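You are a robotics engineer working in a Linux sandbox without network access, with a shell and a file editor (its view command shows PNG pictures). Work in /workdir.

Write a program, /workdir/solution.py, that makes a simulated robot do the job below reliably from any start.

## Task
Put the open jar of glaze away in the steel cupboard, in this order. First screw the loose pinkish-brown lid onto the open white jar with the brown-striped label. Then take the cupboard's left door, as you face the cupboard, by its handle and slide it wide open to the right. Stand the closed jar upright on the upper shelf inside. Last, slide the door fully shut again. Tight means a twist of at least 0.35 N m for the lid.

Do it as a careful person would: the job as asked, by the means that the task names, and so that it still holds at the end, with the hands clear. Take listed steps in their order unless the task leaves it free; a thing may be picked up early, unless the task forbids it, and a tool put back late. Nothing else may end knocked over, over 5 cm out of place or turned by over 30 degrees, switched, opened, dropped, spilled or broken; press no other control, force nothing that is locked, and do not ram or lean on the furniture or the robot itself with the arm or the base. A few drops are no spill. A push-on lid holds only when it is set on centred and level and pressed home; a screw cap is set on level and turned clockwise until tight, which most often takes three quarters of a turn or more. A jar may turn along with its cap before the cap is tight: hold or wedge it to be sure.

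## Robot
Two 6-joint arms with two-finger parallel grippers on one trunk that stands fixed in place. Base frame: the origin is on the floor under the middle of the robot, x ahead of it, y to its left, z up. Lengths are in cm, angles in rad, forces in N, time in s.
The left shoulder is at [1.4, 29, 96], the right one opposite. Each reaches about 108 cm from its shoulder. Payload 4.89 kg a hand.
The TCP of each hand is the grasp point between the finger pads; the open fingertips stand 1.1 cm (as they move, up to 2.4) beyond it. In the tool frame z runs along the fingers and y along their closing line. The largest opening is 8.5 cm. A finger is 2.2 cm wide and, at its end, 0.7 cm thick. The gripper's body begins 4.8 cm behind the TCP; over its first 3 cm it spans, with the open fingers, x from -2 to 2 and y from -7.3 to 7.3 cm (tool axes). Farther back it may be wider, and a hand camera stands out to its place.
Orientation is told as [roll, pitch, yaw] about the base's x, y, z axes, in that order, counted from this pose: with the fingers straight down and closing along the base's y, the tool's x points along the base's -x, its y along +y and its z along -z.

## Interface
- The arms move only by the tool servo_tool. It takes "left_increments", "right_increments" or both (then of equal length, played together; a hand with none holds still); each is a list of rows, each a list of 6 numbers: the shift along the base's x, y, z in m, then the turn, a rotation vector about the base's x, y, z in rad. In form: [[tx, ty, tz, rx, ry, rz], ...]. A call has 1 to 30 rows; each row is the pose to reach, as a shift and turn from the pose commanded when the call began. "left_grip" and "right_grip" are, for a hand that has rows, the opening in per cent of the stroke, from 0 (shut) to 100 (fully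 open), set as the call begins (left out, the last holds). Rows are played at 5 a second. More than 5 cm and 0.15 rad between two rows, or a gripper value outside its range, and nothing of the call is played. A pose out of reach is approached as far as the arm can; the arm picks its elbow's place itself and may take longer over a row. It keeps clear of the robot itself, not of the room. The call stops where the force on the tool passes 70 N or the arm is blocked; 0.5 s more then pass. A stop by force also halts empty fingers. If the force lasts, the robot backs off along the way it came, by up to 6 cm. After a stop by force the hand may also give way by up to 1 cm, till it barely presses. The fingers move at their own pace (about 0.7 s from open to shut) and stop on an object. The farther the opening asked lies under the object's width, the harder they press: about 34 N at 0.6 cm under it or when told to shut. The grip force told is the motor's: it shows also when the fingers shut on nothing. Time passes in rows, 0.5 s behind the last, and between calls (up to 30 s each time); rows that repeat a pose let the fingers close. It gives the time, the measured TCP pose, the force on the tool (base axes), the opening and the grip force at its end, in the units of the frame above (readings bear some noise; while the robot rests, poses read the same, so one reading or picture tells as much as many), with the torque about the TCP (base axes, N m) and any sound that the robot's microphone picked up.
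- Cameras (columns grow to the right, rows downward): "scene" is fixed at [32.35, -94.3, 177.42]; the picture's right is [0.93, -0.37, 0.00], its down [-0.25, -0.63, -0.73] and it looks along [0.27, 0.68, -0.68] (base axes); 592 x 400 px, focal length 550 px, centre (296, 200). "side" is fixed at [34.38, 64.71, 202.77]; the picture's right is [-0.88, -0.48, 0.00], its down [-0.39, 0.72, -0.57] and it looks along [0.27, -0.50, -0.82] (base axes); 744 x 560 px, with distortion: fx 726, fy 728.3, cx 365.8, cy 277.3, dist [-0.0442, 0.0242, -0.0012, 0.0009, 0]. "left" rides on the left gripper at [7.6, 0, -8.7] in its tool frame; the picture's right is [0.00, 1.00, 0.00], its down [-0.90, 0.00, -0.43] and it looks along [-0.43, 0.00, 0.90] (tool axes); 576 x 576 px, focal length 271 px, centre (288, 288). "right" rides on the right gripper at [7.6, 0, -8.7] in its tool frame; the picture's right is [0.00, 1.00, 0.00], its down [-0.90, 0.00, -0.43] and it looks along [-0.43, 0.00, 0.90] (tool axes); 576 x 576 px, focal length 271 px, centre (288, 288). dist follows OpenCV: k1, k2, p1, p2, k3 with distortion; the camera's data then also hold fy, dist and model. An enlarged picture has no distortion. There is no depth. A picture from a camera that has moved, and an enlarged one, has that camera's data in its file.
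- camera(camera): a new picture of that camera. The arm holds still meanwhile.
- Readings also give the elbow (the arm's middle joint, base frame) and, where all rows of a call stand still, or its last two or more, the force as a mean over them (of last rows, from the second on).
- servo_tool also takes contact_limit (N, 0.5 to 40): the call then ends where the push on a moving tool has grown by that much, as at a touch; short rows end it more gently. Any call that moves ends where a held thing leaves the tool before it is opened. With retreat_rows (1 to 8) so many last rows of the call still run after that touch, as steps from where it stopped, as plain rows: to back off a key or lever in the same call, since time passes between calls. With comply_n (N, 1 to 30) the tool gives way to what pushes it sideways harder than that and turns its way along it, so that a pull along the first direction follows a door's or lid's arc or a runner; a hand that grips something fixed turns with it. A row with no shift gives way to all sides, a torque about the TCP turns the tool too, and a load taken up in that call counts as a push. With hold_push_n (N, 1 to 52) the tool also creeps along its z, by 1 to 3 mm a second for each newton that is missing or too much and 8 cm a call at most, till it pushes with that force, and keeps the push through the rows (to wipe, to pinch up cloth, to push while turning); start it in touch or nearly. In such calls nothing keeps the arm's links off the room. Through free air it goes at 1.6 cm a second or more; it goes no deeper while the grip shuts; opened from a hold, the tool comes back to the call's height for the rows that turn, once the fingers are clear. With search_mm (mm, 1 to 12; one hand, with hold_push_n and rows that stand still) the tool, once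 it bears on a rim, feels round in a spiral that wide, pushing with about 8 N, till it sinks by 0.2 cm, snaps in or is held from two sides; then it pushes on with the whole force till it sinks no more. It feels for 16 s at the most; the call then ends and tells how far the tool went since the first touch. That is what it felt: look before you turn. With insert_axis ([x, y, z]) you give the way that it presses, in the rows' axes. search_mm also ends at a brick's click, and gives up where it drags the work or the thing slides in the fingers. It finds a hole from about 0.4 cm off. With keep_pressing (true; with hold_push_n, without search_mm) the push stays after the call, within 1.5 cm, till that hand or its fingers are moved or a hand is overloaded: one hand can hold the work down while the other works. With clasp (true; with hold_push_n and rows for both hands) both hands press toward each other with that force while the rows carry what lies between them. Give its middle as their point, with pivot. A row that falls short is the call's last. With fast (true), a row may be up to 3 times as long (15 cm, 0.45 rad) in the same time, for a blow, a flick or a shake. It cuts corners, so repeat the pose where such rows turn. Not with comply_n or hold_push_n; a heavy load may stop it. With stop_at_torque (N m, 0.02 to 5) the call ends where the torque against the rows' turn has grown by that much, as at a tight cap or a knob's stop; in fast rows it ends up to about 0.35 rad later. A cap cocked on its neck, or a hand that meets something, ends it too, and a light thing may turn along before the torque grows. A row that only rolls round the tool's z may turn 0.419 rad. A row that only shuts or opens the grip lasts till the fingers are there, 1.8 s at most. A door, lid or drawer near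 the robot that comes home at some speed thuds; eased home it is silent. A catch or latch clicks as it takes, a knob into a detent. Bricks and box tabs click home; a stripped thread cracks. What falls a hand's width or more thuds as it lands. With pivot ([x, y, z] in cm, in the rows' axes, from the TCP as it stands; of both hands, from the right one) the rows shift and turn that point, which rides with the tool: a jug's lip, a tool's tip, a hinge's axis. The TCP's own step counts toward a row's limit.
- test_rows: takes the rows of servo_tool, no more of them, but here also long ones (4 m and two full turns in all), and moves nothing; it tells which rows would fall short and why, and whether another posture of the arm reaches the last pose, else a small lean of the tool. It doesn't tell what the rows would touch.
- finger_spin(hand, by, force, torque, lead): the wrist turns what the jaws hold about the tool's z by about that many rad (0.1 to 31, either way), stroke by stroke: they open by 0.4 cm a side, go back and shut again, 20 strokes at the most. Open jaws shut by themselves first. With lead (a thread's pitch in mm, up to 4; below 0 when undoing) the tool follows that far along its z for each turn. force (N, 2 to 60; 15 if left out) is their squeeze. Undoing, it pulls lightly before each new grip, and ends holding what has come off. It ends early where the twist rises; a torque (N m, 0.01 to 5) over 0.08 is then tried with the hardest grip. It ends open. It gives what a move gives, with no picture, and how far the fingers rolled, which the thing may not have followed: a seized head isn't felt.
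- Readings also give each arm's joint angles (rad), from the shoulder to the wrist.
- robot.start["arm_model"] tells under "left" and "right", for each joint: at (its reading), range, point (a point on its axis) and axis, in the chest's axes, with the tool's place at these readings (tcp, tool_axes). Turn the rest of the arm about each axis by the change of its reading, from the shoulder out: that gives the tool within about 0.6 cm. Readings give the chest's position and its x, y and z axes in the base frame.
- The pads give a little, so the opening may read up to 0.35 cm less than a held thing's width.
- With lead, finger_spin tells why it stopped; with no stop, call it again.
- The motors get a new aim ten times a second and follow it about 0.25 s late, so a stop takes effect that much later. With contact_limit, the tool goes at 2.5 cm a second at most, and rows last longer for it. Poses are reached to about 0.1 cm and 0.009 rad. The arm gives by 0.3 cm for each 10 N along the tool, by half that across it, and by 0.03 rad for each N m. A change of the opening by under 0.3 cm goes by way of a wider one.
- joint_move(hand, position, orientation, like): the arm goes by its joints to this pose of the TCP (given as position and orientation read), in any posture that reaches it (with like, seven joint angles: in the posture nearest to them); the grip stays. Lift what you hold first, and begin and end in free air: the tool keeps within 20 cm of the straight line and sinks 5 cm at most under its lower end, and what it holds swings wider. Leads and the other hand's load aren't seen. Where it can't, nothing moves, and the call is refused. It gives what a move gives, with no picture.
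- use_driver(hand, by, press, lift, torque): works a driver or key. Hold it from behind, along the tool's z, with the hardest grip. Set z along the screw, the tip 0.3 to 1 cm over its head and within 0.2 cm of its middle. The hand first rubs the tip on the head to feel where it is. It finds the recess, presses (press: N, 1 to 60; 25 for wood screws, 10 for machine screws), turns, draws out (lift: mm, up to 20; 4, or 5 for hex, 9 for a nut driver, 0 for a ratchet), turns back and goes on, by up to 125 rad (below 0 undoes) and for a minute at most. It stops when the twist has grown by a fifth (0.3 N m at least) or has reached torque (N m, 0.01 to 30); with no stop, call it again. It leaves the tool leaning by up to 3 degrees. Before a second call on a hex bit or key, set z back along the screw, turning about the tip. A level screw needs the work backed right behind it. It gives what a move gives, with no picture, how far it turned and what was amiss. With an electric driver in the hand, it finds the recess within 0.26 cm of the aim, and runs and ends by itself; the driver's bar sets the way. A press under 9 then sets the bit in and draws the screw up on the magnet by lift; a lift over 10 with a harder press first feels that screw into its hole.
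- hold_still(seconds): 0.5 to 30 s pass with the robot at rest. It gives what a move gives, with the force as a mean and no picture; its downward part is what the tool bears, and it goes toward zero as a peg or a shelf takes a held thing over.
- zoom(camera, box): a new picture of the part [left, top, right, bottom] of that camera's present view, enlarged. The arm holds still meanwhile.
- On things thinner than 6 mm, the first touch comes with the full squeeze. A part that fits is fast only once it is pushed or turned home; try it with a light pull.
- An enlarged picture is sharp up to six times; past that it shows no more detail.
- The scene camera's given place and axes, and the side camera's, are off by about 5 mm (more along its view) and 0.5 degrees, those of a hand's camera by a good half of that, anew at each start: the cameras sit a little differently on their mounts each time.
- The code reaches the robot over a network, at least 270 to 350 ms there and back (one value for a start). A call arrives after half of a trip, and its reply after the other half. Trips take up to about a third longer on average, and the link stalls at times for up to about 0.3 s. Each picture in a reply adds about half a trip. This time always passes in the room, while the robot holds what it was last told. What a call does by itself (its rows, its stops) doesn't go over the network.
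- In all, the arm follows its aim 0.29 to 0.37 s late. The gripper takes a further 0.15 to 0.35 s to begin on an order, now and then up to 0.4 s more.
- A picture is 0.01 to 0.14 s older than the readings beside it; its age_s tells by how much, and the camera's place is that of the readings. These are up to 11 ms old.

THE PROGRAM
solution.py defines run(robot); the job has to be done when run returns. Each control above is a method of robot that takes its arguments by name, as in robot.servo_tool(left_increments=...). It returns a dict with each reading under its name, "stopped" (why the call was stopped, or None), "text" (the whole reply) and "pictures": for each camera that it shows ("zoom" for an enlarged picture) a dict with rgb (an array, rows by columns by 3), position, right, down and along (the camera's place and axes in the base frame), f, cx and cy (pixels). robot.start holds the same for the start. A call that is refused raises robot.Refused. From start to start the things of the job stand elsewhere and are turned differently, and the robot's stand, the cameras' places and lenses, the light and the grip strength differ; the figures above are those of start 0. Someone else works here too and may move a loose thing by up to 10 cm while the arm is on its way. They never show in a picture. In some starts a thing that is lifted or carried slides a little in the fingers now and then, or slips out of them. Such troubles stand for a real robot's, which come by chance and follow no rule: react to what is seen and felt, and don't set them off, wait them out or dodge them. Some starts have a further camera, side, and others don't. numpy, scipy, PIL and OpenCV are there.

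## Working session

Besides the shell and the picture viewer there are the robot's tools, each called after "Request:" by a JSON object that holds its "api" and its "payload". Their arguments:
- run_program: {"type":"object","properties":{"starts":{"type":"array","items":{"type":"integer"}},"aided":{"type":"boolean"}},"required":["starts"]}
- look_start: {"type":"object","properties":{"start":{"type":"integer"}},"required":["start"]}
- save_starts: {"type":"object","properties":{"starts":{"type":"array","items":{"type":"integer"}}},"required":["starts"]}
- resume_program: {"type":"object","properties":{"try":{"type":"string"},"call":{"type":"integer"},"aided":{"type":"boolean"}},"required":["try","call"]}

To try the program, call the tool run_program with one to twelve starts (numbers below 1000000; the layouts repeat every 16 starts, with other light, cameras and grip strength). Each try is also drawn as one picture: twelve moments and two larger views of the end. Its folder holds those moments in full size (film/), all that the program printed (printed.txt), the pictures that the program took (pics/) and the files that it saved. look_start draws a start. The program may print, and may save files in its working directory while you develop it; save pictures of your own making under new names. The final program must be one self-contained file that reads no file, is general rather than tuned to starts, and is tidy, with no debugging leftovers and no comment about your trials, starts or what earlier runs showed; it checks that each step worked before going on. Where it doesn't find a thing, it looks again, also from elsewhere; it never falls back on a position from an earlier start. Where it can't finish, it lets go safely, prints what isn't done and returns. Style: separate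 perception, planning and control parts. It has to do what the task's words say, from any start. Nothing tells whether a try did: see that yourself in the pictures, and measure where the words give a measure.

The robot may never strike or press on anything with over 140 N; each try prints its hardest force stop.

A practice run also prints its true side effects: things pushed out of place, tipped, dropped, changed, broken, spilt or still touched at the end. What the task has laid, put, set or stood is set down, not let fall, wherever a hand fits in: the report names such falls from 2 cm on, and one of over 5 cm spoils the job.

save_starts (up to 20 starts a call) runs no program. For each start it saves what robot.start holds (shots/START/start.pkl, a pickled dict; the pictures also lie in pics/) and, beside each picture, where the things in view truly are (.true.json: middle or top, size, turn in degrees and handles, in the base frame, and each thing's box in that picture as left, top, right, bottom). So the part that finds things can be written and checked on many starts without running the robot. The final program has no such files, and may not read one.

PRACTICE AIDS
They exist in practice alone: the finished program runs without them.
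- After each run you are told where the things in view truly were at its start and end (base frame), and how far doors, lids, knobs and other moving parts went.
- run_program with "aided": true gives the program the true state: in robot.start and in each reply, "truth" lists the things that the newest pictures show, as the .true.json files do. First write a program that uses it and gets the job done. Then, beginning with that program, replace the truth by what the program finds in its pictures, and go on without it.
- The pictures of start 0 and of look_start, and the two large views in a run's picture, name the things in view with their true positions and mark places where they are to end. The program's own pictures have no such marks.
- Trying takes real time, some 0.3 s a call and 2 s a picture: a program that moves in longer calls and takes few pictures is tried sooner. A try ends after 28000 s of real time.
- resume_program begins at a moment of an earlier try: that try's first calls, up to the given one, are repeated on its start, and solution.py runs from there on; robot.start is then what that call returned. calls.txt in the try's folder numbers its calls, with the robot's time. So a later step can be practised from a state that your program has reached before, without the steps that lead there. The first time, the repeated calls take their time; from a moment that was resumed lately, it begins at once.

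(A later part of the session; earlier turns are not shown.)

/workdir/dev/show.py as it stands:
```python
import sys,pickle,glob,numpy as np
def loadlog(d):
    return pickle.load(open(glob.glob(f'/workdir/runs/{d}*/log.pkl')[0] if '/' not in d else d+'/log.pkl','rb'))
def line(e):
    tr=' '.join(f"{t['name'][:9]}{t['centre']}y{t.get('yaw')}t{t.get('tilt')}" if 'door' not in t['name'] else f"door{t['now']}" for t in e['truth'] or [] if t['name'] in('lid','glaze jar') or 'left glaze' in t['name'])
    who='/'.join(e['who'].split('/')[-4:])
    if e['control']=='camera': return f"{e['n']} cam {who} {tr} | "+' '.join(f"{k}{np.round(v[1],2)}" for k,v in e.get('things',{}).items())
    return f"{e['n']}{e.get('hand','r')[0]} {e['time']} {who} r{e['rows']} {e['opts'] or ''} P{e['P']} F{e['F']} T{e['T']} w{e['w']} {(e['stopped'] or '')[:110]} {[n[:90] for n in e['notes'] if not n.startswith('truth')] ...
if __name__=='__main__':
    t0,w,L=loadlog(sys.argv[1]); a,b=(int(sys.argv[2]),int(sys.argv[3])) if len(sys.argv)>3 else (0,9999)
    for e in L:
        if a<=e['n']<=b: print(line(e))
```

```bash
cd /workdir/dev; python3 twists.py 033_ 2>&1 | cut -c1-200; python3 sounds.py 033 | cut -c1-200; python3 show.py 033_start1017 103 110 | cut -c1-200;  python3 show.py 033_start1026 112 120 | cut -c1-200; cat moved.py slides.py
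```

```text
033_start1015 grip 33.5 | taps 103.0 102.25 104.11 
    w6.4 F3 1.50:T0.05/dz-0.10/F2,4 
    w6.43 F3 1.50:T0.06/dz-0.11/F1,6 
    w6.46 F4 1.38:T-0.28/dz-0.08/F1,1! 1.38:T0.09 1.41:T0.26 1.43:T0.38 1.46:T0.39 1.49:T0.45 1.52:T0.46 1.55:T0.54
033_start1016 grip 36.2 | taps 102.59 104.12 
    w6.44 F3 1.50:T0.05/dz-0.08/F5,3 
    w6.38 F2 1.49:T-0.03/dz-0.09/F3,1 
    w6.48 F0 1.36:T-0.28/dz-0.07/F2,-0! 1.38:T0.23 1.41:T0.3 1.43:T0.37 1.46:T0.38 1.49:T0.43 1.52:T0.5 1.55:T0.55
033_start1017 grip 42.8 | taps 102.73 104.08 
    w6.48 F1 1.49:T0.04/dz-0.06/F1,6 
    w6.45 F1 1.50:T0.02/dz-0.08/F1,5 
    w6.43 F1 1.37:T-0.24/dz-0.08/F1,0! 1.38:T0.08 1.41:T0.27 1.44:T0.17 1.46:T0.37 1.49:T0.42 1.52:T0.49 1.55:T0.48 1.58:T0.56
033_start1018 grip 35.4 | taps 102.7 104.09 
    w6.46 F3 1.50:T0.04/dz-0.06/F4,4 
    w6.43 F0 1.50:T0.07/dz-0.10/F3,3 
    w6.4 F1 1.38:T-0.26/dz-0.07/F2,0! 1.39:T0.24 1.42:T0.3 1.45:T0.35 1.48:T0.33 1.51:T0.42 1.54:T0.46 1.56:T0.51 1.59:T0.5 1.62:T0.51 1.65:T0.58
033_start1019 grip 26.6 | taps 102.49 104.11 
    w6.36 F1 1.50:T0.07/dz-0.09/F4,3 
    w6.45 F1 1.50:T0.08/dz-0.06/F3,4 
    w6.46 F1 1.38:T-0.28/dz-0.08/F3,0! 1.39:T0.14 1.42:T0.28 1.44:T0.27 1.48:T0.4 1.50:T0.41 1.53:T0.42 1.56:T0.48 1.59:T0.51 1.61:T0.57
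033_start1020 grip 22.4 | taps 102.52 104.13 
    w6.48 F2 1.50:T0.03/dz-0.11/F3,3 
    w6.46 F0 1.49:T0.09/dz-0.05/F4,4 
    w6.43 F2 1.38:T-0.3/dz-0.09/F1,1! 1.39:T0.25 1.42:T0.3 1.45:T0.36 1.48:T0.4 1.51:T0.43 1.54:T0.47 1.57:T0.41 1.60:T0.48 1.62:T0.56
033_start1021 grip 38.3 | taps 103.54 102.69 104.1 
    w6.46 F3 1.49:T0.09/dz-0.13/F2,5 
    w6.36 F3 1.50:T0.03/dz-0.10/F3,3 
    w6.45 F2 1.40:T-0.34/dz-0.08/F1,-0! 1.41:T0.11 1.43:T0.32 1.46:T0.36 1.49:T0.43 1.52:T0.45 1.55:T0.45 1.58:T0.51 1.60:T0.58
033_start1022 grip 34.2 | taps 103.31 102.47 104.11 
    w6.35 F3 1.50:T0.05/dz-0.10/F2,6 
    w6.47 F1 1.50:T0.04/dz-0.08/F3,4 
    w6.39 F4 1.37:T-0.31/dz-0.09/F1,1! 1.38:T0.1 1.41:T0.3 1.44:T0.34 1.46:T0.36 1.49:T0.44 1.52:T0.41 1.55:T0.39 1.58:T0.53
033_start1023 grip 40.5 | taps 102.64 104.11 
    w6.43 F1 1.50:T0.05/dz-0.11/F3,4 
    w6.35 F0 1.50:T0.02/dz-0.10/F1,3 
    w6.48 F1 1.36:T-0.27/dz-0.09/F2,0! 1.38:T0.17 1.40:T0.29 1.43:T0.34 1.46:T0.4 1.48:T0.46 1.51:T0.47 1.54:T0.56
033_start1024 grip 20.5 | taps 103.51 103.53 103.52 (F3.8 T[0.04, 0.05]) 102.68 104.1 
    w6.46 F1 1.50:T0.05/dz-0.10/F1,5 
    w6.42 F3 1.50:T0.06/dz-0.12/F3,4 
    w6.4 F4 1.36:T-0.28/dz-0.10/F1,1! 1.38:T0.29 1.41:T0.28 1.44:T0.37 1.46:T0.27 1.50:T0.38 1.52:T0.44 1.55:T0.51 1.58:T0.49 1.61:T0.6
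033_start1025 grip 27.7 | taps 103.51 103.49 (F3.5 T[0.05, 0.05]) 102.7 104.1 
    w6.44 F5 1.50:T0.03/dz-0.10/F5,4 
    w6.38 F3 1.50:T0.05/dz-0.10/F4,4 
    w6.46 F4 1.36:T-0.29/dz-0.07/F2,-1! 1.37:T0.27 1.40:T0.32 1.43:T0.33 1.45:T0.25 1.49:T0.41 1.51:T0.47 1.54:T0.51 1.57:T0.52
033_start1026 grip 20.6 | taps 102.4 106.48 
    w6.49 F1 1.50:T0.09/dz-0.14/F2,4 
    w6.36 F0 1.49:T0.05/dz-0.11/F0,4 
    w6.44 F1 1.37:T-0.3/dz-0.09/F1,2! 1.38:T0.23 1.40:T0.28 1.44:T0.35 1.46:T0.43 1.49:T0.39 1.53:T0.46 1.55:T0.56
033_start1015 [] maxF (15, 127, 'slide_door/ease_home')
033_start1016 [] maxF (12, 123, 'slide_door/ease_home')
033_start1017 [] maxF (12, 149, 'slide_door/ease_home')
033_start1018 [] maxF (18, 112, 'slide_door/ease_home')
033_start1019 [] maxF (12, 107, 'slide_door/ease_home')
033_start1020 [] maxF (16, 92, 'slide_door/ease_home')
033_start1021 [] maxF (12, 113, 'slide_door/ease_home')
033_start1022 [] maxF (16, 95, 'slide_door/ease_home')
033_start1023 [] maxF (13, 106, 'slide_door/ease_home')
033_start1024 [] maxF (18, 140, 'slide_door/ease_home')
033_start1025 [] maxF (25, 80, 'ease_home/feel')
033_start1026 [] maxF (14, 104, 'slide_door/ease_home')
103r 312.4 take/grip/set_opening/servo r6 {'right_grip': 0.0} P[77.38, -13.81, 96.94] F[0.7, -0.7, -0.4] T[0.02, 0.01, 0.02] w7.47  
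104r 314.1 shelve_jar/move_jar/carry/servo r2  P[77.42, -13.92, 98.46] F[-1.0, -0.9, -3.9] T[-0.03, 0.04, 0.01] w7.47  
105r 316.1 carry/_skim/feel/servo r28 {'contact_limit': 3.0} P[75.51, -13.62, 98.56] F[-0.5, 0.2, 1.0] T[-0.02, 0.01, 0.0] w7.57 stopped in row 6 (right hand): the force on the tool changed by as much
106r 318.0 let_go/let_go/servo r3  P[77.35, -13.9, 99.94] F[0.5, 0.2, -4.4] T[0.0, -0.02, -0.02] w7.32  
107r 320.0 let_go/touch_down/feel/servo r5 {'contact_limit': 3.0} P[77.33, -13.91, 98.53] F[-0.3, 0.6, -3.2] T[-0.02, -0.01, 0.04] w7.32 stopped in row 5 (right hand): the force on the tool changed by
108r 322.6 let_go/release/set_opening/servo r6 {'right_grip': 100.0} P[77.33, -13.91, 98.53] F[-0.5, 0.5, -0.2] T[0.0, -0.02, 0.0] w8.53  
109r 325.3 let_go/let_go/_back_off/servo r7  P[70.15, -12.86, 102.01] F[-0.6, 0.3, -1.3] T[0.02, 0.03, 0.02] w8.53  
110r 332.2 travel/go/follow/servo r28  P[70.22, -39.31, 126.34] F[-0.2, 0.3, 0.4] T[0.01, -0.01, 0.04] w8.53  
112 cam shelve_jar/take/approach  | jar[60.49 70.17 90.  ]
113l 380.4 take/approach/feel/servo r17 {'contact_limit': 5.0} P[60.34, 69.88, 96.9] F[-0.2, 0.4, 0.1] T[0.01, 0.02, 0.01] w8.5  
114l 383.2 take/grip/set_opening/servo r6 {'left_grip': 0.0} P[60.33, 69.89, 96.89] F[0.1, 0.0, 0.9] T[0.0, 0.03, -0.04] w7.47  
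115l 384.9 shelve_jar/move_jar/carry/servo r2  P[60.35, 69.95, 98.66] F[0.1, -0.5, 0.8] T[0.0, -0.01, -0.01] w7.58  
116l 386.8 let_go/let_go/servo r3  P[60.31, 69.89, 99.87] F[0.0, -1.6, -3.9] T[0.0, 0.04, -0.02] w7.41  
117l 388.7 let_go/touch_down/feel/servo r5 {'contact_limit': 3.0} P[60.38, 69.84, 98.65] F[0.6, -0.1, -3.3] T[0.02, 0.01, -0.02] w7.41 stopped in row 5 (left hand): the force on the tool changed by as
118l 391.3 let_go/release/set_opening/servo r6 {'left_grip': 100.0} P[60.38, 69.85, 98.66] F[0.2, -0.6, -1.0] T[0.0, -0.03, 0.02] w8.52  
119l 394.0 let_go/let_go/_back_off/servo r7  P[56.84, 63.49, 101.98] F[0.4, -0.2, 0.3] T[0.02, 0.01, 0.0] w8.52  
120l 401.0 travel/go/follow/servo r28  P[69.59, 50.36, 124.24] F[0.3, -0.9, 0.5] T[-0.04, 0.01, -0.01] w8.52  
from show import *
import os
for d in sorted(sum([glob.glob(f'/workdir/runs/{p}*') for p in sys.argv[1:]],[])):
    if not os.path.exists(d+'/log.pkl'): continue
    try: t0,w,L=loadlog(d); L[0]['n']
    except Exception: continue
    last={}; out=[]; held=False
    for e in [dict(n=0,truth=t0,w=8.5,who='')]+L:
        if e['w']<7.8 and e['w']>6: held=True
        if e.get('truth') and (e['n']==0 or e.get('control')=='camera'):
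            for t in e['truth']:
                if 'door' in t['name'] or 'centre' not in t: continue
                k=t['name']+('2' if t['name']=='lid' and t['centre'][2]>92 or t['name']=='lid' and t['centre'][2]<80 else '')
                if k=='lid2': continue
                if k in last and np.linalg.norm(np.subtract(last[k][0],t['centre']))>0.5 and (k not in('glaze jar','lid') or last[k][1]>=lastheld): out.append((e['n'],k,last[k][0],t['centre']))
                last[k]=(t['centre'],e['n'])
        if e['n']==0: lastheld=0
        if 6<e['w']<7.7: lastheld=e['n']+1
    print(d.split('/')[-1],out)
from show import *
import os
from scipy.spatial.transform import Rotation
for d in sorted(sum([glob.glob(f'/workdir/runs/{p}*') for p in sys.argv[1:]],[])):
    if not os.path.exists(d+'/log.pkl'): continue
    t0,w,L=loadlog(d); o=[]; last=None
    for e in L:
        if e['control']=='camera' and e.get('load') and e['truth']:
            n,h,f,P,A=e['load']; R=Rotation.from_euler('xyz',e['O']).as_matrix()@np.diag([-1.,1,-1])
            c=np.array(e['P'])+R@(A.T@(f+(0,0,5.6 if n=='jar' else .7)-P))
            ts=[t for t in e['truth'] if t['name']==('glaze jar' if n=='jar' else 'lid')]
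            if not ts: continue
            t=min(ts,key=lambda t:np.linalg.norm(t['centre']-c))
            key=(n,tuple(P))
            if key!=last: o.append('\n     '+n+':'); last=key
            o.append(f"{t['centre'][2]-c[2]:.1f}"+(f"t{t['tilt']}" if t['tilt']>2 else ''))
    print(d.split('/')[-1],*o)
```

View /workdir/runs/033_start1026/film.png

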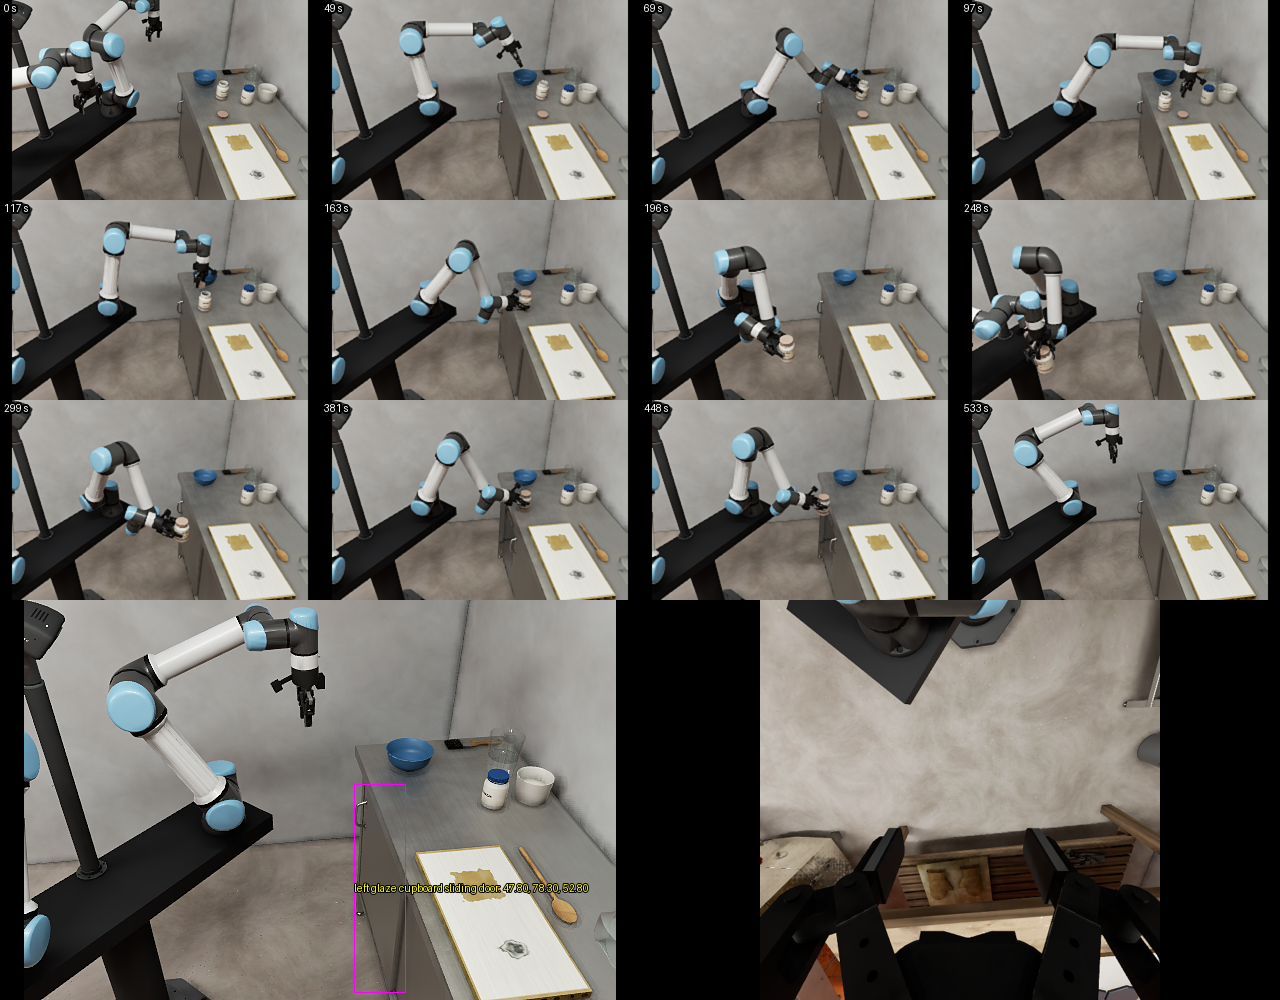

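```bash
cd /workdir/runs; grep -H "Could not" 0{1,2,3}*/printed.txt | sed 's/\/printed.txt//' | awk -F: '{print $3}' | sort | uniq -c | sort -rn | head -40; head -8 033_start1026/calls.txt | cut -c1-220
```

```text
     11  stopped in row 5 (right hand)
      9  the jar is not where it was.
      8  the jar has slipped in the fingers.
      6  the lid keeps landing on the rim.
      6  the jar is not in sight.
      2  the twist only rose to 0.36 N m.
      2  the twist only rose to 0.23 N m.
      2  the lid turns without getting tight.
      2  the lid came to rest 0.6 cm over its seat.
      2  the jar has left the fingers.
      2  the arms cannot work with the jar anywhere on the top.
      2  the arm cannot get at the jar.
      2  stopped in row 3 (right hand)
      1  the twist only rose to 0.44 N m.
      1  the twist only rose to 0.4 N m.
      1  the twist only rose to 0.39 N m.
      1  the twist only rose to 0.29 N m.
      1  the twist only rose to 0.11 N m.
      1  the twist only rose to 0.04 N m.
      1  the lid came to rest 0.8 cm over its seat.
      1  the left arm has no clear way.
      1  the hand met something on its way to the handle.
      1  the fingertips do not meet the lid.
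      1  the fingers shut to 3.12 cm, not on the lid.
      1  the door stands 42.9 cm open.
      1  the door stands 0.2 cm open.
      1  the arm cannot get at the lid.
      1  stopped in row 9 (right hand)
      1  stopped in row 8 (right hand)
      1  stopped in row 8 (left hand)
      1  stopped in row 7 (right hand)
      1  stopped in row 4 (right hand)
      1  injected.
1 2.1 s test_rows
2 7.3 s servo_tool
3 7.6 s test_rows
4 12.4 s servo_tool
5 12.7 s camera
6 13.1 s test_rows
7 15.3 s servo_tool
8 15.6 s camera
```

Request:
{"api": "run_program", "payload": {"starts": [1027,1028,1029,1030,1031,1032,1033,1034,1035,1036,1037,1038]}}

```text
start 1027: the program ran to its end; ended at 416 s after 190 calls; force stops 0; side effects: none; picture: runs/034_start1027/film.png
truly, at the start (base frame, cm): glaze jar middle [99.0, -26.6, 95.6], turned 102.0 degrees; left glaze cupboard sliding door middle [84.2, -13.4, 52.8], slid to 0.0 (shut 0.0, open 44.0)
truly, at the end (base frame, cm): glaze jar middle [97.7, -9.8, 60.1], turned 118.0 degrees; left glaze cupboard sliding door middle [84.2, -13.4, 52.8], slid to -0.0 (shut 0.0, open 44.0)
truly, parts that move: left glaze cupboard sliding door slides from 0 (shut) to 440 (open) mm: 0 at the start, 0 to 440 on the way, -0 at the end; right glaze cupboard sliding door slides from 0 (shut) to 440 (open) mm: 0 at the start, 0 to 0 on the way, 0 at the end
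The jar is closed and put away, and the door is shut.

start 1028: the program ran to its end; ended at 345 s after 163 calls; force stops 0; side effects: none; picture: runs/034_start1028/film.png
truly, at the start (base frame, cm): glaze jar middle [80.6, -18.3, 95.6], turned 40.0 degrees; left glaze cupboard sliding door middle [79.2, -8.4, 52.8], slid to 0.0 (shut 0.0, open 44.0); rinsing bowl middle [91.0, 7.0, 93.6], turned -180.0 degrees
truly, at the end (base frame, cm): glaze jar middle [92.6, -5.1, 60.1], turned 46.0 degrees; left glaze cupboard sliding door middle [79.2, -8.4, 52.8], slid to -0.0 (shut 0.0, open 44.0)
truly, parts that move: left glaze cupboard sliding door slides from 0 (shut) to 440 (open) mm: 0 at the start, 0 to 440 on the way, -0 at the end; right glaze cupboard sliding door slides from 0 (shut) to 440 (open) mm: 0 at the start, 0 to 0 on the way, 0 at the end
The jar is closed and put away, and the door is shut.

start 1029: the program ran to its end; ended at 499 s after 255 calls; force stops 0; side effects: none; picture: runs/034_start1029/film.png
truly, at the start (base frame, cm): glaze jar middle [74.0, -16.0, 95.6], turned -13.0 degrees; left glaze cupboard sliding door middle [74.2, -3.4, 52.8], slid to 0.0 (shut 0.0, open 44.0)
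truly, at the end (base frame, cm): glaze jar middle [87.9, -0.4, 60.1], turned -24.0 degrees; left glaze cupboard sliding door middle [74.2, -3.4, 52.8], slid to 0.0 (shut 0.0, open 44.0)
truly, parts that move: left glaze cupboard sliding door slides from 0 (shut) to 440 (open) mm: 0 at the start, 0 to 440 on the way, 0 at the end; right glaze cupboard sliding door slides from 0 (shut) to 440 (open) mm: 0 at the start, 0 to 0 on the way, 0 at the end
  [setback after entry 104 ]
Could not stand the jar on the shelf: the jar has slipped in the fingers.
  [setback after entry 126 ]
Could not stand the jar on the shelf: the jar has slipped in the fingers.
The jar is closed and put away, and the door is shut.

start 1030: the program ran to its end; ended at 374 s after 169 calls; force stops 0; side effects: none; picture: runs/034_start1030/film.png
truly, at the start (base frame, cm): glaze jar middle [78.0, -8.1, 95.6], turned -3.0 degrees; left glaze cupboard sliding door middle [74.2, -8.4, 52.8], slid to 0.0 (shut 0.0, open 44.0); lid middle [87.0, -32.0, 90.7], turned 180.0 degrees
truly, at the end (base frame, cm): glaze jar middle [87.8, 0.3, 60.1], turned 4.0 degrees; left glaze cupboard sliding door middle [74.2, -8.4, 52.8], slid to -0.0 (shut 0.0, open 44.0)
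truly, parts that move: left glaze cupboard sliding door slides from 0 (shut) to 440 (open) mm: 0 at the start, 0 to 440 on the way, -0 at the end; right glaze cupboard sliding door slides from 0 (shut) to 440 (open) mm: 0 at the start, 0 to 0 on the way, 0 at the end
The jar is closed and put away, and the door is shut.

start 1031: the program ran to its end; ended at 389 s after 178 calls; force stops 0; side effects: none; picture: runs/034_start1031/film.png
truly, at the start (base frame, cm): glaze jar middle [82.9, -25.8, 95.6], turned -99.0 degrees; left glaze cupboard sliding door middle [59.2, -8.4, 52.8], slid to 0.0 (shut 0.0, open 44.0); half kiln shelf middle [72.0, -68.0, 91.1], turned -90.0 degrees; lid middle [72.0, -32.0, 90.7], turned 180.0 degrees; wooden spoon middle [91.0, -58.0, 90.8], turned -90.0 degrees
truly, at the end (base frame, cm): glaze jar middle [72.7, 0.2, 60.1], turned -81.0 degrees; left glaze cupboard sliding door middle [59.2, -8.4, 52.8], slid to -0.0 (shut 0.0, open 44.0)
truly, parts that move: left glaze cupboard sliding door slides from 0 (shut) to 440 (open) mm: 0 at the start, 0 to 440 on the way, -0 at the end; right glaze cupboard sliding door slides from 0 (shut) to 440 (open) mm: 0 at the start, 0 to 0 on the way, 0 at the end
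The jar is closed and put away, and the door is shut.

start 1032: the program ran to its end; ended at 391 s after 184 calls; force stops 0; side effects: none; picture: runs/034_start1032/film.png
truly, at the start (base frame, cm): glaze jar middle [85.6, -17.9, 95.6], turned -3.0 degrees; left glaze cupboard sliding door middle [79.2, -8.4, 52.8], slid to 0.0 (shut 0.0, open 44.0)
truly, at the end (base frame, cm): glaze jar middle [93.0, -5.2, 60.1], turned 6.0 degrees; left glaze cupboard sliding door middle [79.2, -8.4, 52.8], slid to -0.0 (shut 0.0, open 44.0)
truly, parts that move: left glaze cupboard sliding door slides from 0 (shut) to 440 (open) mm: 0 at the start, 0 to 440 on the way, -0 at the end; right glaze cupboard sliding door slides from 0 (shut) to 440 (open) mm: 0 at the start, 0 to 0 on the way, 0 at the end
The jar is closed and put away, and the door is shut.

start 1033: the program ran to its end; ended at 434 s after 205 calls; force stops 0; side effects: none; picture: runs/034_start1033/film.png
truly, at the start (base frame, cm): glaze jar middle [85.0, -13.3, 95.6], turned -164.0 degrees; left glaze cupboard sliding door middle [74.2, -8.4, 52.8], slid to 0.0 (shut 0.0, open 44.0)
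truly, at the end (base frame, cm): glaze jar middle [87.6, -0.1, 60.1], turned -165.0 degrees; left glaze cupboard sliding door middle [74.2, -8.4, 52.8], slid to -0.0 (shut 0.0, open 44.0)
truly, parts that move: left glaze cupboard sliding door slides from 0 (shut) to 440 (open) mm: 0 at the start, 0 to 440 on the way, -0 at the end; right glaze cupboard sliding door slides from 0 (shut) to 440 (open) mm: 0 at the start, 0 to 0 on the way, 0 at the end
The jar is closed and put away, and the door is shut.

start 1034: the program ran to its end; ended at 362 s after 166 calls; force stops 0; side effects: none; picture: runs/034_start1034/film.png
truly, at the start (base frame, cm): glaze jar middle [78.0, -14.6, 95.6], turned 21.0 degrees; left glaze cupboard sliding door middle [74.2, -8.4, 52.8], slid to 0.0 (shut 0.0, open 44.0)
truly, at the end (base frame, cm): glaze jar middle [87.8, -0.1, 60.1], turned 26.0 degrees; left glaze cupboard sliding door middle [74.2, -8.4, 52.8], slid to -0.0 (shut 0.0, open 44.0)
truly, parts that move: left glaze cupboard sliding door slides from 0 (shut) to 440 (open) mm: 0 at the start, 0 to 440 on the way, -0 at the end; right glaze cupboard sliding door slides from 0 (shut) to 440 (open) mm: 0 at the start, 0 to 0 on the way, 0 at the end
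The jar is closed and put away, and the door is shut.

start 1035: the program ran to its end; ended at 360 s after 161 calls; force stops 0; side effects: none; picture: runs/034_start1035/film.png
truly, at the start (base frame, cm): glaze jar middle [65.1, -29.4, 95.6], turned 49.0 degrees; left glaze cupboard sliding door middle [64.2, -3.4, 52.8], slid to 0.0 (shut 0.0, open 44.0); rinsing bowl middle [76.0, 12.0, 93.6], turned -180.0 degrees
truly, at the end (base frame, cm): glaze jar middle [77.4, 5.0, 60.1], turned 69.0 degrees; left glaze cupboard sliding door middle [64.2, -3.4, 52.8], slid to 0.0 (shut 0.0, open 44.0)
truly, parts that move: left glaze cupboard sliding door slides from 0 (shut) to 440 (open) mm: 0 at the start, 0 to 440 on the way, 0 at the end; right glaze cupboard sliding door slides from 0 (shut) to 440 (open) mm: 0 at the start, 0 to 0 on the way, 0 at the end
The jar is closed and put away, and the door is shut.

start 1036: the program ran to its end; ended at 415 s after 185 calls; force stops 0; side effects: none; picture: runs/034_start1036/film.png
truly, at the start (base frame, cm): glaze jar middle [89.1, -5.1, 95.6], turned 88.0 degrees; left glaze cupboard sliding door middle [59.2, -8.4, 52.8], slid to 0.0 (shut 0.0, open 44.0); rinsing bowl middle [71.0, 7.0, 93.6], turned -180.0 degrees; lid middle [72.0, -32.0, 90.7], turned -180.0 degrees; half kiln shelf middle [72.0, -68.0, 91.1], turned -90.0 degrees; wooden spoon middle [91.0, -58.0, 90.8], turned -90.0 degrees
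truly, at the end (base frame, cm): glaze jar middle [73.1, 0.2, 60.1], turned 84.0 degrees; left glaze cupboard sliding door middle [59.2, -8.4, 52.8], slid to -0.0 (shut 0.0, open 44.0)
truly, parts that move: left glaze cupboard sliding door slides from 0 (shut) to 440 (open) mm: 0 at the start, 0 to 440 on the way, -0 at the end; right glaze cupboard sliding door slides from 0 (shut) to 440 (open) mm: 0 at the start, 0 to 0 on the way, 0 at the end
The jar is closed and put away, and the door is shut.

start 1037: the program ran to its end; ended at 359 s after 169 calls; force stops 0; side effects: none; picture: runs/034_start1037/film.png
truly, at the start (base frame, cm): glaze jar middle [78.0, -24.6, 95.6], turned 167.0 degrees; left glaze cupboard sliding door middle [79.2, -3.4, 52.8], slid to 0.0 (shut 0.0, open 44.0)
truly, at the end (base frame, cm): glaze jar middle [92.7, -0.1, 60.1], turned 172.0 degrees; left glaze cupboard sliding door middle [79.2, -3.4, 52.8], slid to -0.0 (shut 0.0, open 44.0)
truly, parts that move: left glaze cupboard sliding door slides from 0 (shut) to 440 (open) mm: 0 at the start, 0 to 440 on the way, -0 at the end; right glaze cupboard sliding door slides from 0 (shut) to 440 (open) mm: 0 at the start, 0 to 0 on the way, 0 at the end
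The jar is closed and put away, and the door is shut.

start 1038: the program ran to its end; ended at 412 s after 196 calls; force stops 0; side effects: none; picture: runs/034_start1038/film.png
truly, at the start (base frame, cm): glaze jar middle [85.8, -19.3, 95.6], turned -96.0 degrees; left glaze cupboard sliding door middle [64.2, -13.4, 52.8], slid to 0.0 (shut 0.0, open 44.0); rinsing bowl middle [76.0, 2.0, 93.6], turned -180.0 degrees; lid middle [77.0, -37.0, 90.7], turned -180.0 degrees
truly, at the end (base frame, cm): glaze jar middle [77.1, -4.8, 60.1], turned -90.0 degrees; left glaze cupboard sliding door middle [64.2, -13.4, 52.8], slid to -0.0 (shut 0.0, open 44.0)
truly, parts that move: left glaze cupboard sliding door slides from 0 (shut) to 440 (open) mm: 0 at the start, 0 to 440 on the way, -0 at the end; right glaze cupboard sliding door slides from 0 (shut) to 440 (open) mm: 0 at the start, 0 to 0 on the way, 0 at the end
The jar is closed and put away, and the door is shut.
```

```bash
cd /workdir/dev; cat > t55.py <<'E'
from show import *
import os
for d in sorted(sum([glob.glob(f'/workdir/runs/{p}*') for p in sys.argv[1:]],[])):
    if not os.path.exists(d+'/log.pkl'): continue
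    t0,w,L=loadlog(d)
    T=[e['T'][2] for e in L if 'screw_stroke' in e['who']]
    strokes=sum('screw_lid/grip' in e['who'] for e in L)
    rims=sum(e['who'].endswith('seat_lid/servo') for e in L)
    F=max(np.linalg.norm(e['F']) for e in L)
    snd=[n for e in L for n in e['notes'] if 'sound' in n or 'thud' in n or 'crack' in n]
    # height of the jar in the hand at each set-down
    downs=[round(e['P'][2],1) for e in L if 'move_jar/touch_down' in e['who'] and e['stopped']]
    print(d.split('/')[-1],'T',T[-1],'strokes',strokes,'rim',(rims-1)//2,'maxF',round(F),'downs',downs,snd)
E
python3 t55.py 032 033 034; python3 show.py 034_start1029 100 108 | cut -c1-190;  python3 show.py 034_start1029 123 130 | cut -c1-190
```

```text
032_start1000 T 0.52 strokes 3 rim 1 maxF 12 downs [97.0, 62.4] []
032_start1004 T 0.56 strokes 3 rim 1 maxF 19 downs [97.1, 61.4] []
032_start1011 T 0.55 strokes 3 rim 2 maxF 15 downs [96.9, 97.1, 61.5] []
032_start1012 T 0.54 strokes 3 rim 0 maxF 13 downs [61.5] []
032_start1013 T 0.52 strokes 3 rim 1 maxF 11 downs [61.7] []
032_start1014 T 0.52 strokes 3 rim 0 maxF 12 downs [61.8] []
033_start1015 T 0.54 strokes 3 rim 1 maxF 15 downs [97.0, 61.6] []
033_start1016 T 0.55 strokes 3 rim 0 maxF 12 downs [97.0, 61.3] []
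033_start1017 T 0.56 strokes 3 rim 0 maxF 12 downs [97.1, 62.1] []
033_start1018 T 0.58 strokes 3 rim 0 maxF 18 downs [61.6] []
033_start1019 T 0.57 strokes 3 rim 0 maxF 12 downs [61.8] []
033_start1020 T 0.56 strokes 3 rim 0 maxF 16 downs [96.9, 61.7] []
033_start1021 T 0.58 strokes 3 rim 1 maxF 12 downs [61.6] []
033_start1022 T 0.53 strokes 3 rim 1 maxF 16 downs [97.0, 61.4] []
033_start1023 T 0.56 strokes 3 rim 0 maxF 13 downs [61.5] []
033_start1024 T 0.6 strokes 3 rim 3 maxF 18 downs [97.1, 61.6] []
033_start1025 T 0.52 strokes 3 rim 2 maxF 25 downs [61.6] []
033_start1026 T 0.56 strokes 3 rim 0 maxF 14 downs [97.2, 61.5] []
034_start1027 T 0.57 strokes 3 rim 1 maxF 16 downs [97.0, 61.5] []
034_start1028 T 0.54 strokes 3 rim 0 maxF 14 downs [61.5] []
034_start1029 T 0.53 strokes 3 rim 4 maxF 22 downs [62.1] []
034_start1030 T 0.52 strokes 3 rim 0 maxF 14 downs [61.5] []
034_start1031 T 0.6 strokes 3 rim 0 maxF 18 downs [97.0, 61.5] []
034_start1032 T 0.57 strokes 3 rim 0 maxF 15 downs [97.0, 62.1] []
034_start1033 T 0.56 strokes 3 rim 3 maxF 13 downs [97.0, 61.7] []
034_start1034 T 0.59 strokes 3 rim 0 maxF 13 downs [61.5] []
034_start1035 T 0.53 strokes 3 rim 0 maxF 16 downs [61.8] []
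034_start1036 T 0.53 strokes 3 rim 0 maxF 19 downs [97.1, 61.6] []
034_start1037 T 0.54 strokes 3 rim 0 maxF 15 downs [61.4] []
034_start1038 T 0.65 strokes 3 rim 0 maxF 15 downs [97.1, 61.6] []
100 cam shelve_jar/take/approach  | jar[ 73.69 -16.03  90.  ]
101r 288.1 take/approach/feel/servo r18 {'contact_limit': 5.0} P[73.39, -16.01, 97.07] F[-0.7, 0.8, -0.2] T[-0.03, 0.0, 0.03] w8.52  
102r 290.8 take/grip/set_opening/servo r6 {'right_grip': 0.0} P[73.38, -15.99, 97.09] F[0.7, 0.4, -0.1] T[0.0, 0.0, 0.01] w7.48  
103r 292.6 shelve_jar/move_jar/carry/servo r2  P[73.39, -16.04, 98.43] F[0.4, -0.1, -5.3] T[0.01, 0.0, 0.01] w7.48  
104r 294.4 carry/_skim/feel/servo r25 {'contact_limit': 3.0} P[72.02, -15.72, 98.56] F[0.4, 0.0, 0.0] T[-0.01, 0.01, 0.0] w7.56 stopped in row 5 (right hand): the force on the tool changed b
105r 296.3 let_go/let_go/servo r3  P[73.26, -15.94, 99.8] F[-0.8, -0.2, -3.6] T[-0.01, 0.03, -0.01] w7.37  
106r 298.3 let_go/touch_down/feel/servo r5 {'contact_limit': 3.0} P[73.39, -15.98, 98.54] F[0.0, -0.3, -2.2] T[-0.03, 0.06, 0.02] w7.37  
107r 299.6 let_go/touch_down/feel/servo r25 {'contact_limit': 3.0} P[73.37, -15.95, 98.54] F[0.7, -0.7, -2.9] T[0.01, 0.05, -0.03] w7.37 stopped in row 3 (right hand): the force on the tool 
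108r 302.2 let_go/release/set_opening/servo r6 {'right_grip': 100.0} P[73.28, -15.88, 98.52] F[1.1, 0.0, 0.0] T[-0.01, -0.04, 0.01] w8.51  
123 cam shelve_jar/take/approach  | jar[ 73.74 -16.09  90.  ]
124r 346.6 take/approach/feel/servo r18 {'contact_limit': 5.0} P[73.47, -16.02, 97.01] F[1.0, -0.1, -0.6] T[-0.03, -0.01, 0.01] w8.51  
125r 349.6 take/grip/set_opening/servo r6 {'right_grip': 0.0} P[73.46, -15.99, 97.04] F[-0.7, 0.6, 0.5] T[-0.01, 0.02, -0.01] w7.32  
126r 351.4 shelve_jar/move_jar/carry/servo r2  P[73.34, -15.95, 98.57] F[1.2, 0.2, 1.1] T[0.13, -0.13, 0.02] w7.32  
127r 353.4 let_go/let_go/servo r3  P[73.45, -15.89, 99.9] F[0.9, 0.2, -4.7] T[0.02, 0.03, -0.01] w7.32  
128r 355.4 let_go/touch_down/feel/servo r5 {'contact_limit': 3.0} P[73.44, -15.98, 98.56] F[-0.4, 1.1, -2.6] T[0.04, -0.01, 0.0] w7.32 stopped in row 5 (right hand): the force on the tool ch
129r 358.0 let_go/release/set_opening/servo r6 {'right_grip': 100.0} P[73.45, -15.98, 98.56] F[-0.3, 0.0, -0.4] T[0.0, 0.02, -0.01] w8.53  
130r 360.7 let_go/let_go/_back_off/servo r7  P[66.39, -14.86, 102.06] F[-0.1, 0.1, 0.4] T[0.01, -0.01, -0.03] w8.53  
```

```bash
cd /workdir/dev; python3 - <<'E'
from show import *
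for s in ('034_start1029','033_start1024','034_start1033','033_start1025','032_start1011'):
    t0,w,L=loadlog(s); print(s)
    for e in L:
        if 'seat_lid' in e['who'] and (e['stopped'] or e['who'].endswith('seat_lid/servo') and e['F'][2]>1.5):
            print('  ',e['n'],e['who'].split('/')[-3:],e['P'],e['F'],e['T'],e['w'],'!' if e['stopped'] else '')
E
```

```text
034_start1029
   26 ['touch_down', 'feel', 'servo'] [73.9, -16.12, 103.59] [-0.1, 0.4, 0.8] [0.04, -0.05, 0.03] 6.5 !
   30 ['touch_down', 'feel', 'servo'] [73.76, -15.96, 103.58] [0.0, -1.0, 0.2] [0.02, -0.02, -0.03] 6.5 !
   34 ['touch_down', 'feel', 'servo'] [73.82, -15.81, 103.68] [-0.1, -0.8, 1.1] [-0.03, 0.01, 0.03] 6.5 !
   35 ['set_lid_on', 'seat_lid', 'servo'] [73.83, -15.83, 103.67] [0.3, 0.7, 2.8] [-0.1, -0.02, -0.02] 6.5 
   38 ['touch_down', 'feel', 'servo'] [73.74, -15.95, 103.6] [0.9, -0.1, 1.3] [-0.02, -0.03, 0.03] 6.5 !
   39 ['set_lid_on', 'seat_lid', 'servo'] [73.69, -15.92, 103.59] [1.1, -2.0, 2.5] [-0.06, -0.14, -0.04] 6.5 
   42 ['touch_down', 'feel', 'servo'] [73.89, -16.07, 102.78] [-0.6, 0.4, 0.6] [-0.08, 0.0, 0.01] 6.5 !
033_start1024
   42 ['touch_down', 'feel', 'servo'] [78.06, -14.88, 103.51] [-0.4, 0.1, -0.4] [-0.02, 0.01, 0.0] 6.48 !
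   46 ['touch_down', 'feel', 'servo'] [78.08, -14.87, 103.53] [-0.3, 0.2, 0.3] [0.04, -0.01, 0.0] 6.48 !
   50 ['touch_down', 'feel', 'servo'] [78.07, -15.0, 103.52] [0.3, -0.4, 1.2] [0.0, -0.03, 0.0] 6.48 !
   51 ['set_lid_on', 'seat_lid', 'servo'] [78.12, -15.04, 103.51] [-0.2, -1.2, 3.8] [0.04, 0.05, -0.02] 6.48 
   54 ['touch_down', 'feel', 'servo'] [78.01, -14.95, 102.68] [-0.9, 0.1, 0.9] [0.04, -0.03, -0.01] 6.48 !
034_start1033
   42 ['touch_down', 'feel', 'servo'] [78.1, -14.02, 103.48] [0.6, 0.5, 1.0] [0.03, -0.05, 0.01] 6.4 !
   43 ['set_lid_on', 'seat_lid', 'servo'] [78.05, -14.03, 103.51] [2.1, 0.6, 1.9] [0.06, -0.13, -0.02] 6.4 
   46 ['touch_down', 'feel', 'servo'] [78.34, -13.91, 103.49] [-0.2, -0.5, 0.6] [-0.01, 0.01, 0.0] 6.4 !
   47 ['set_lid_on', 'seat_lid', 'servo'] [78.34, -13.91, 103.49] [0.1, 0.4, 3.4] [-0.01, 0.09, 0.02] 6.4 
   50 ['touch_down', 'feel', 'servo'] [78.17, -13.85, 103.49] [-0.2, -0.6, -0.2] [0.04, 0.0, 0.05] 6.4 !
   54 ['touch_down', 'feel', 'servo'] [78.09, -13.95, 102.65] [1.1, 1.2, 0.6] [-0.02, 0.03, 0.0] 6.4 !
033_start1025
   24 ['touch_down', 'feel', 'servo'] [84.77, -26.38, 103.51] [-0.2, -0.1, 0.0] [0.01, 0.06, 0.0] 6.49 !
   28 ['touch_down', 'feel', 'servo'] [84.81, -26.67, 103.49] [0.8, -0.2, 0.7] [-0.01, 0.02, 0.02] 6.49 !
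   29 ['set_lid_on', 'seat_lid', 'servo'] [84.8, -26.67, 103.48] [-0.3, -0.1, 3.5] [0.05, 0.05, 0.01] 6.49 
   32 ['touch_down', 'feel', 'servo'] [84.68, -26.5, 102.7] [-0.2, -0.7, -0.5] [-0.14, 0.0, 0.02] 6.49 !
032_start1011
   39 ['touch_down', 'feel', 'servo'] [85.74, -31.8, 103.64] [0.1, -0.1, 0.3] [0.01, 0.02, -0.02] 6.4 !
   40 ['set_lid_on', 'seat_lid', 'servo'] [85.73, -31.81, 103.63] [-0.3, 0.4, 1.9] [-0.05, 0.01, -0.02] 6.4 
   43 ['touch_down', 'feel', 'servo'] [85.8, -31.91, 103.65] [0.3, 0.7, 0.8] [-0.02, -0.01, -0.01] 6.4 !
   44 ['set_lid_on', 'seat_lid', 'servo'] [85.84, -31.87, 103.64] [-0.7, -0.8, 4.0] [-0.06, 0.1, 0.05] 6.4 
   47 ['touch_down', 'feel', 'servo'] [85.78, -32.01, 102.72] [-0.7, 0.2, 0.2] [0.0, 0.18, -0.03] 6.4 !
```

```bash
cd /workdir/dev; cat p1a_view.py p1c_rings.py p1e_eye.py
```

```text
# ----------------------------------------------------------------------------
# Perception: pictures become places
# ----------------------------------------------------------------------------

class View:
    """A picture with its camera."""

    def __init__(self, picture, place=None):
        self.rgb = np.asarray(picture["rgb"], np.float32)
        axes = np.column_stack([picture[name] for name in ("right", "down", "along")])
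        self.frame = Pose(np.array(picture["position"] if place is None else place), axes)
        self.focal = np.array([picture["f"], picture.get("fy") or picture["f"]])
        self.centre = np.array([picture["cx"], picture["cy"]]) - 0.5
        self.lens = picture.get("dist")

    def project(self, points):
        """The pixels of points; those behind the camera land far outside the picture."""
        local = self.frame.inner(points)
        flat = np.where(local[..., 2:] > 1.0, local[..., :2] / np.maximum(local[..., 2:], 1.0), 9.0)
        return self._distorted(np.clip(flat, -9.0, 9.0)) * self.focal + self.centre

    def on_plane(self, pixels, z):
        """The points at height z that show in these pixels."""
        flat = seen = (np.asarray(pixels, float) - self.centre) / self.focal
        for _ in range(4):
            flat = flat + seen - self._distorted(flat)
        rays = np.concatenate([flat, np.ones_like(flat[..., :1])], axis=-1) @ self.frame.axes.T
        return self.frame.point + rays * (z - self.frame.point[2]) / np.minimum(rays[..., 2:], -1e-3)

    def sample(self, points, image=None, outside=np.nan):
        """The values of the picture, or of an image made from it, at points."""
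        return look_up(self.rgb if image is None else image, self.project(points), outside)

    def _distorted(self, flat):
        if self.lens is None:
            return flat
        k1, k2, p1, p2, k3 = self.lens
        x, y = flat[..., 0], flat[..., 1]
        square = np.minimum(x * x + y * y, 1.0)
        gain = 1 + square * (k1 + square * (k2 + square * k3))
        return np.stack([x * gain + 2 * p1 * x * y + p2 * (square + 2 * x * x),
                         y * gain + 2 * p2 * x * y + p1 * (square + 2 * y * y)], axis=-1)


def look_up(image, pixels, outside):
    """An image's values at pixels, which come in rows and columns."""
    grid = pixels.astype(np.float32).reshape(-1, pixels.shape[-2], 2)
    values = cv2.remap(image, grid, None, cv2.INTER_LINEAR, borderValue=(outside,) * 4)
    return values.reshape(pixels.shape[:-1] + image.shape[2:])


def blurred(image, sigma):
    return cv2.GaussianBlur(image, (0, 0), sigma)


def slopes(image):
    """An image's change along its rows and down its columns."""
    return (cv2.Sobel(image, cv2.CV_32F, 1, 0, scale=0.125),
            cv2.Sobel(image, cv2.CV_32F, 0, 1, scale=0.125))


def edge_field(view, tolerance):
    """Two channels that tell how clear the edge in each pixel is and how it runs."""
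    across, down = slopes(blurred(np.log(view.rgb.mean(axis=-1) + 30.0), 0.8))
    doubled = np.dstack([across ** 2 - down ** 2, 2 * across * down])
    return blurred(doubled / (across ** 2 + down ** 2 + 0.012 ** 2)[..., None], tolerance)


def climb(scores, start, steps):
    """Hill climbing on ever finer grids: the best of the rows that scores rates, and its score."""
    offsets = np.array(list(itertools.product(range(-2, 3), repeat=len(start))))
    for step in steps:
        candidates = start + step * offsets
        rated = scores(candidates)
        start = candidates[rated.argmax()]
    return start, rated.max()


def camera_offset(view, tool):
    """How far a hand camera sits from its given place (tool axes), told by the open fingers."""
    side, pad, back, tip = FINGER_OUTLINE
    edges = [((side, pad + 0.1, tip), (side, back - 0.1, tip), (0, 0, 1)),
             ((0.9, pad, tip), (-0.4, pad, tip), (0, 0, 1)),
             ((-side, pad, tip - 0.6), (-side, pad, tip - 3.3), (0, -1, 0)),
             ((side, back, tip - 0.1), (side, back, tip - 0.6), (0, 1, 0))]
    lines = [(np.linspace(first, last, 12), 0.04 * np.array(outward)) for first, last, outward in edges]
    outside = np.concatenate([line + outward for line, outward in lines])
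    inside = np.concatenate([line - outward for line, outward in lines])
    outside, inside = (np.concatenate([half, half * (1, -1, 1)]) for half in (outside, inside))
    offset, grey = np.zeros(3), view.rgb.mean(axis=-1)
    for sigma, steps in ((4.0, (0.3, 0.2, 0.1)), (1.0, (0.05, 0.03, 0.02, 0.01, 0.005))):
        def contrast(offsets, image=blurred(grey, sigma)):
            bright, dark = (view.sample(tool.outer(points - offsets[:, None]), image, 0.0)
                            for points in (outside, inside))
            return (bright - dark).mean(axis=1)

        offset, _ = climb(contrast, offset, steps)
    return offset


@dataclass(frozen=True)
class Ring:
    """A round top: the mix of log colours in which it stands out, and its edges.

    An edge is a radius, a weight that is positive where the mix grows outward, and a depth:
    where its wall faces the camera, the edge shows that far under the top. Slopes of the mix
    that are under the faint one count for little. A ring that is there scores at least so
    much from near and from far.
    """

    mix: tuple
    edges: tuple
    faint: float
    near_score: float
    far_score: float

    def image(self, view):
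        return np.log(view.rgb + 20.0) @ np.float32(self.mix)


LID_RING = Ring(mix=(1.0, -0.8, -0.2), edges=((3.2, -1.0, 1.5),),
                faint=0.15, near_score=0.52, far_score=0.52)
JAR_MOUTH = Ring(mix=(0.3, 0.4, 0.3), edges=((2.61, 0.3, 0.0), (2.61, 0.33, 1.6), (2.86, -0.37, 0.0)),
                 faint=0.4, near_score=0.29, far_score=0.22)


@dataclass(frozen=True)
class Thing:
    """An upright round thing, known by the ring on its top."""

    name: str
    ring: Ring
    radius: float
    height: float
    foot: np.ndarray = None

    @property
    def top(self):
        return self.foot + self.height * UP

    def at(self, foot):
        return replace(self, foot=foot)


LID = Thing("lid", LID_RING, 3.22, 1.5)
OPEN_JAR = Thing("jar", JAR_MOUTH, 3.78, 11.3)
COVERED_JAR = Thing("jar", LID_RING, 3.78, 11.95)
CLOSED_JAR = Thing("jar", LID_RING, 3.78, 11.65)


def ring_scores(view, ring, plane, grid, cell):
    """How well the ring fits with its middle at each point of a grid on a plane."""
    image, toward = ring.image(view), plane.inner(view.frame.point) - grid

    def directions(depth, side):
        """The way in which the mix grows, where that is toward the camera (1) or away (-1)."""
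        flat = view.sample(plane.outer(grid - depth * UP), image)
        slope = np.nan_to_num(slopes(blurred(flat, 0.7)))
        shows = side * (slope[0] * toward[..., 0] + slope[1] * toward[..., 1]) > 0
        return shows * slope / np.sqrt((slope ** 2).sum(axis=0) + (ring.faint * cell) ** 2)

    span = cell * np.arange(-int(3.6 / cell), int(3.6 / cell) + 1)
    offsets = np.meshgrid(span, span)
    radius = np.hypot(*offsets) + 1e-9
    scores, on_top = 0.0, directions(0.0, 1)
    for edge, weight, depth in ring.edges:
        band = np.exp(-((radius - edge) / cell) ** 2)
        for part, offset in zip(on_top + directions(depth, -1), offsets):
            kernel = weight * band / band.sum() * offset / radius
            scores += cv2.filter2D(part, -1, kernel, borderType=cv2.BORDER_CONSTANT)
    return scores


def best_ring(views, ring, plane, reach, cell, tolerance=0.0):
    """The ring's middle on a plane, within reach of its origin along both axes, and the score."""
    spans = [cell * np.arange(-count, count + 1) for count in (np.add(reach, 4.0) / cell).astype(int)]
    x, y = np.meshgrid(*spans)
    grid = np.dstack([x, y, 0 * x])
    spread = np.ones((1 + 2 * round(tolerance / cell),) * 2)
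    scores = np.mean([cv2.dilate(ring_scores(view, ring, plane, grid, cell), spread)
                      for view in views], axis=0)
    scores[(np.abs(x) > reach[0]) | (np.abs(y) > reach[1])] = -1.0
    peak = ndimage.label(scores >= scores.max() - 0.03)[0]
    weights = (scores - scores.max() + 0.03) * (peak == peak.flat[scores.argmax()])
    return plane.outer(np.tensordot(weights, grid, 2) / weights.sum()), float(scores.max())


class Eye:
    """A hand camera, whose place on the hand is corrected by the look of the fingers."""

    def __init__(self, hand):
        self.hand = hand
        camera = View(hand.body.robot.start["pictures"][hand.name]).frame
        self.tool_axes = camera.axes.T @ hand.pose.axes
        self.mount = hand.pose.inner(camera.point)

    def shot(self):
        """A new picture with the pose of the tool."""
        picture = self.hand.body.picture(self.hand.name)
        return picture, Pose(self.hand.pose.point, View(picture).frame.axes @ self.tool_axes)

    def view(self, shot=None):
        picture, tool = shot or self.shot()
        return View(picture, tool.outer(self.mount))

    def calibrate(self, shots):
        offsets = [camera_offset(self.view(shot), shot[1]) for shot in shots]
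        self.mount = self.mount + np.median(offsets, axis=0)


def find_near(view, thing, reach=13.0):
    """The thing as it stands within reach of where it was, or None."""
    rough, _ = best_ring([view], thing.ring, Pose(thing.top, np.eye(3)), (reach, reach), 0.1)
    top, score = best_ring([view], thing.ring, Pose(rough, np.eye(3)), (0.5, 0.5), 0.05)
    return thing.at(top - thing.height * UP) if score >= thing.ring.near_score else None


def find_held_lid(view, lid):
    """The lid as it hangs level in the fingers, told by its outline, or None."""
    outward = np.array([level(angle) for angle in all_round(72)])
    facing = (outward * (view.frame.point - lid.foot - lid.radius * outward)).sum(axis=1) > 0
    outline = np.where(facing[:, None], 3.2 * outward, 3.08 * outward + lid.height * UP)
    image = np.dstack([LID_RING.image(view), np.log(view.rgb + 20.0).mean(axis=-1)])
    foot = lid.foot
    for sigma, brightness, steps in ((3.0, 0.0, (0.3, 0.2, 0.1)), (0.8, 2.0, (0.05, 0.03, 0.015))):
        def contrast(feet, image=blurred(image, sigma), step=0.04 * max(sigma, 1.0) * outward):
            inside, outside = (view.sample(feet[:, None] + outline + side * step, image, 0.0)
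                               for side in (-1, 1))
            colour, light = np.moveaxis(inside - outside, -1, 0)
            return (np.tanh(colour / 0.1) + brightness * np.tanh(np.abs(light) / 0.5)).mean(axis=1)

        foot, score = climb(contrast, foot, steps)
    return lid.at(foot) if score > 0.6 else None


def find_on_top(views, thing, cupboard):
    """The thing as it stands anywhere on the cupboard's top, or None."""
    reach = np.array([TOP_DEPTH, TOP_WIDTH]) / 2
    middle = Pose(cupboard.outer((reach[0], -reach[1], TOP_Z + thing.height)), cupboard.axes)
    top, score = best_ring(views, thing.ring, middle, reach, 0.12, 0.12)
    return thing.at(at_height(top, TOP_Z)) if score >= thing.ring.far_score else None
```

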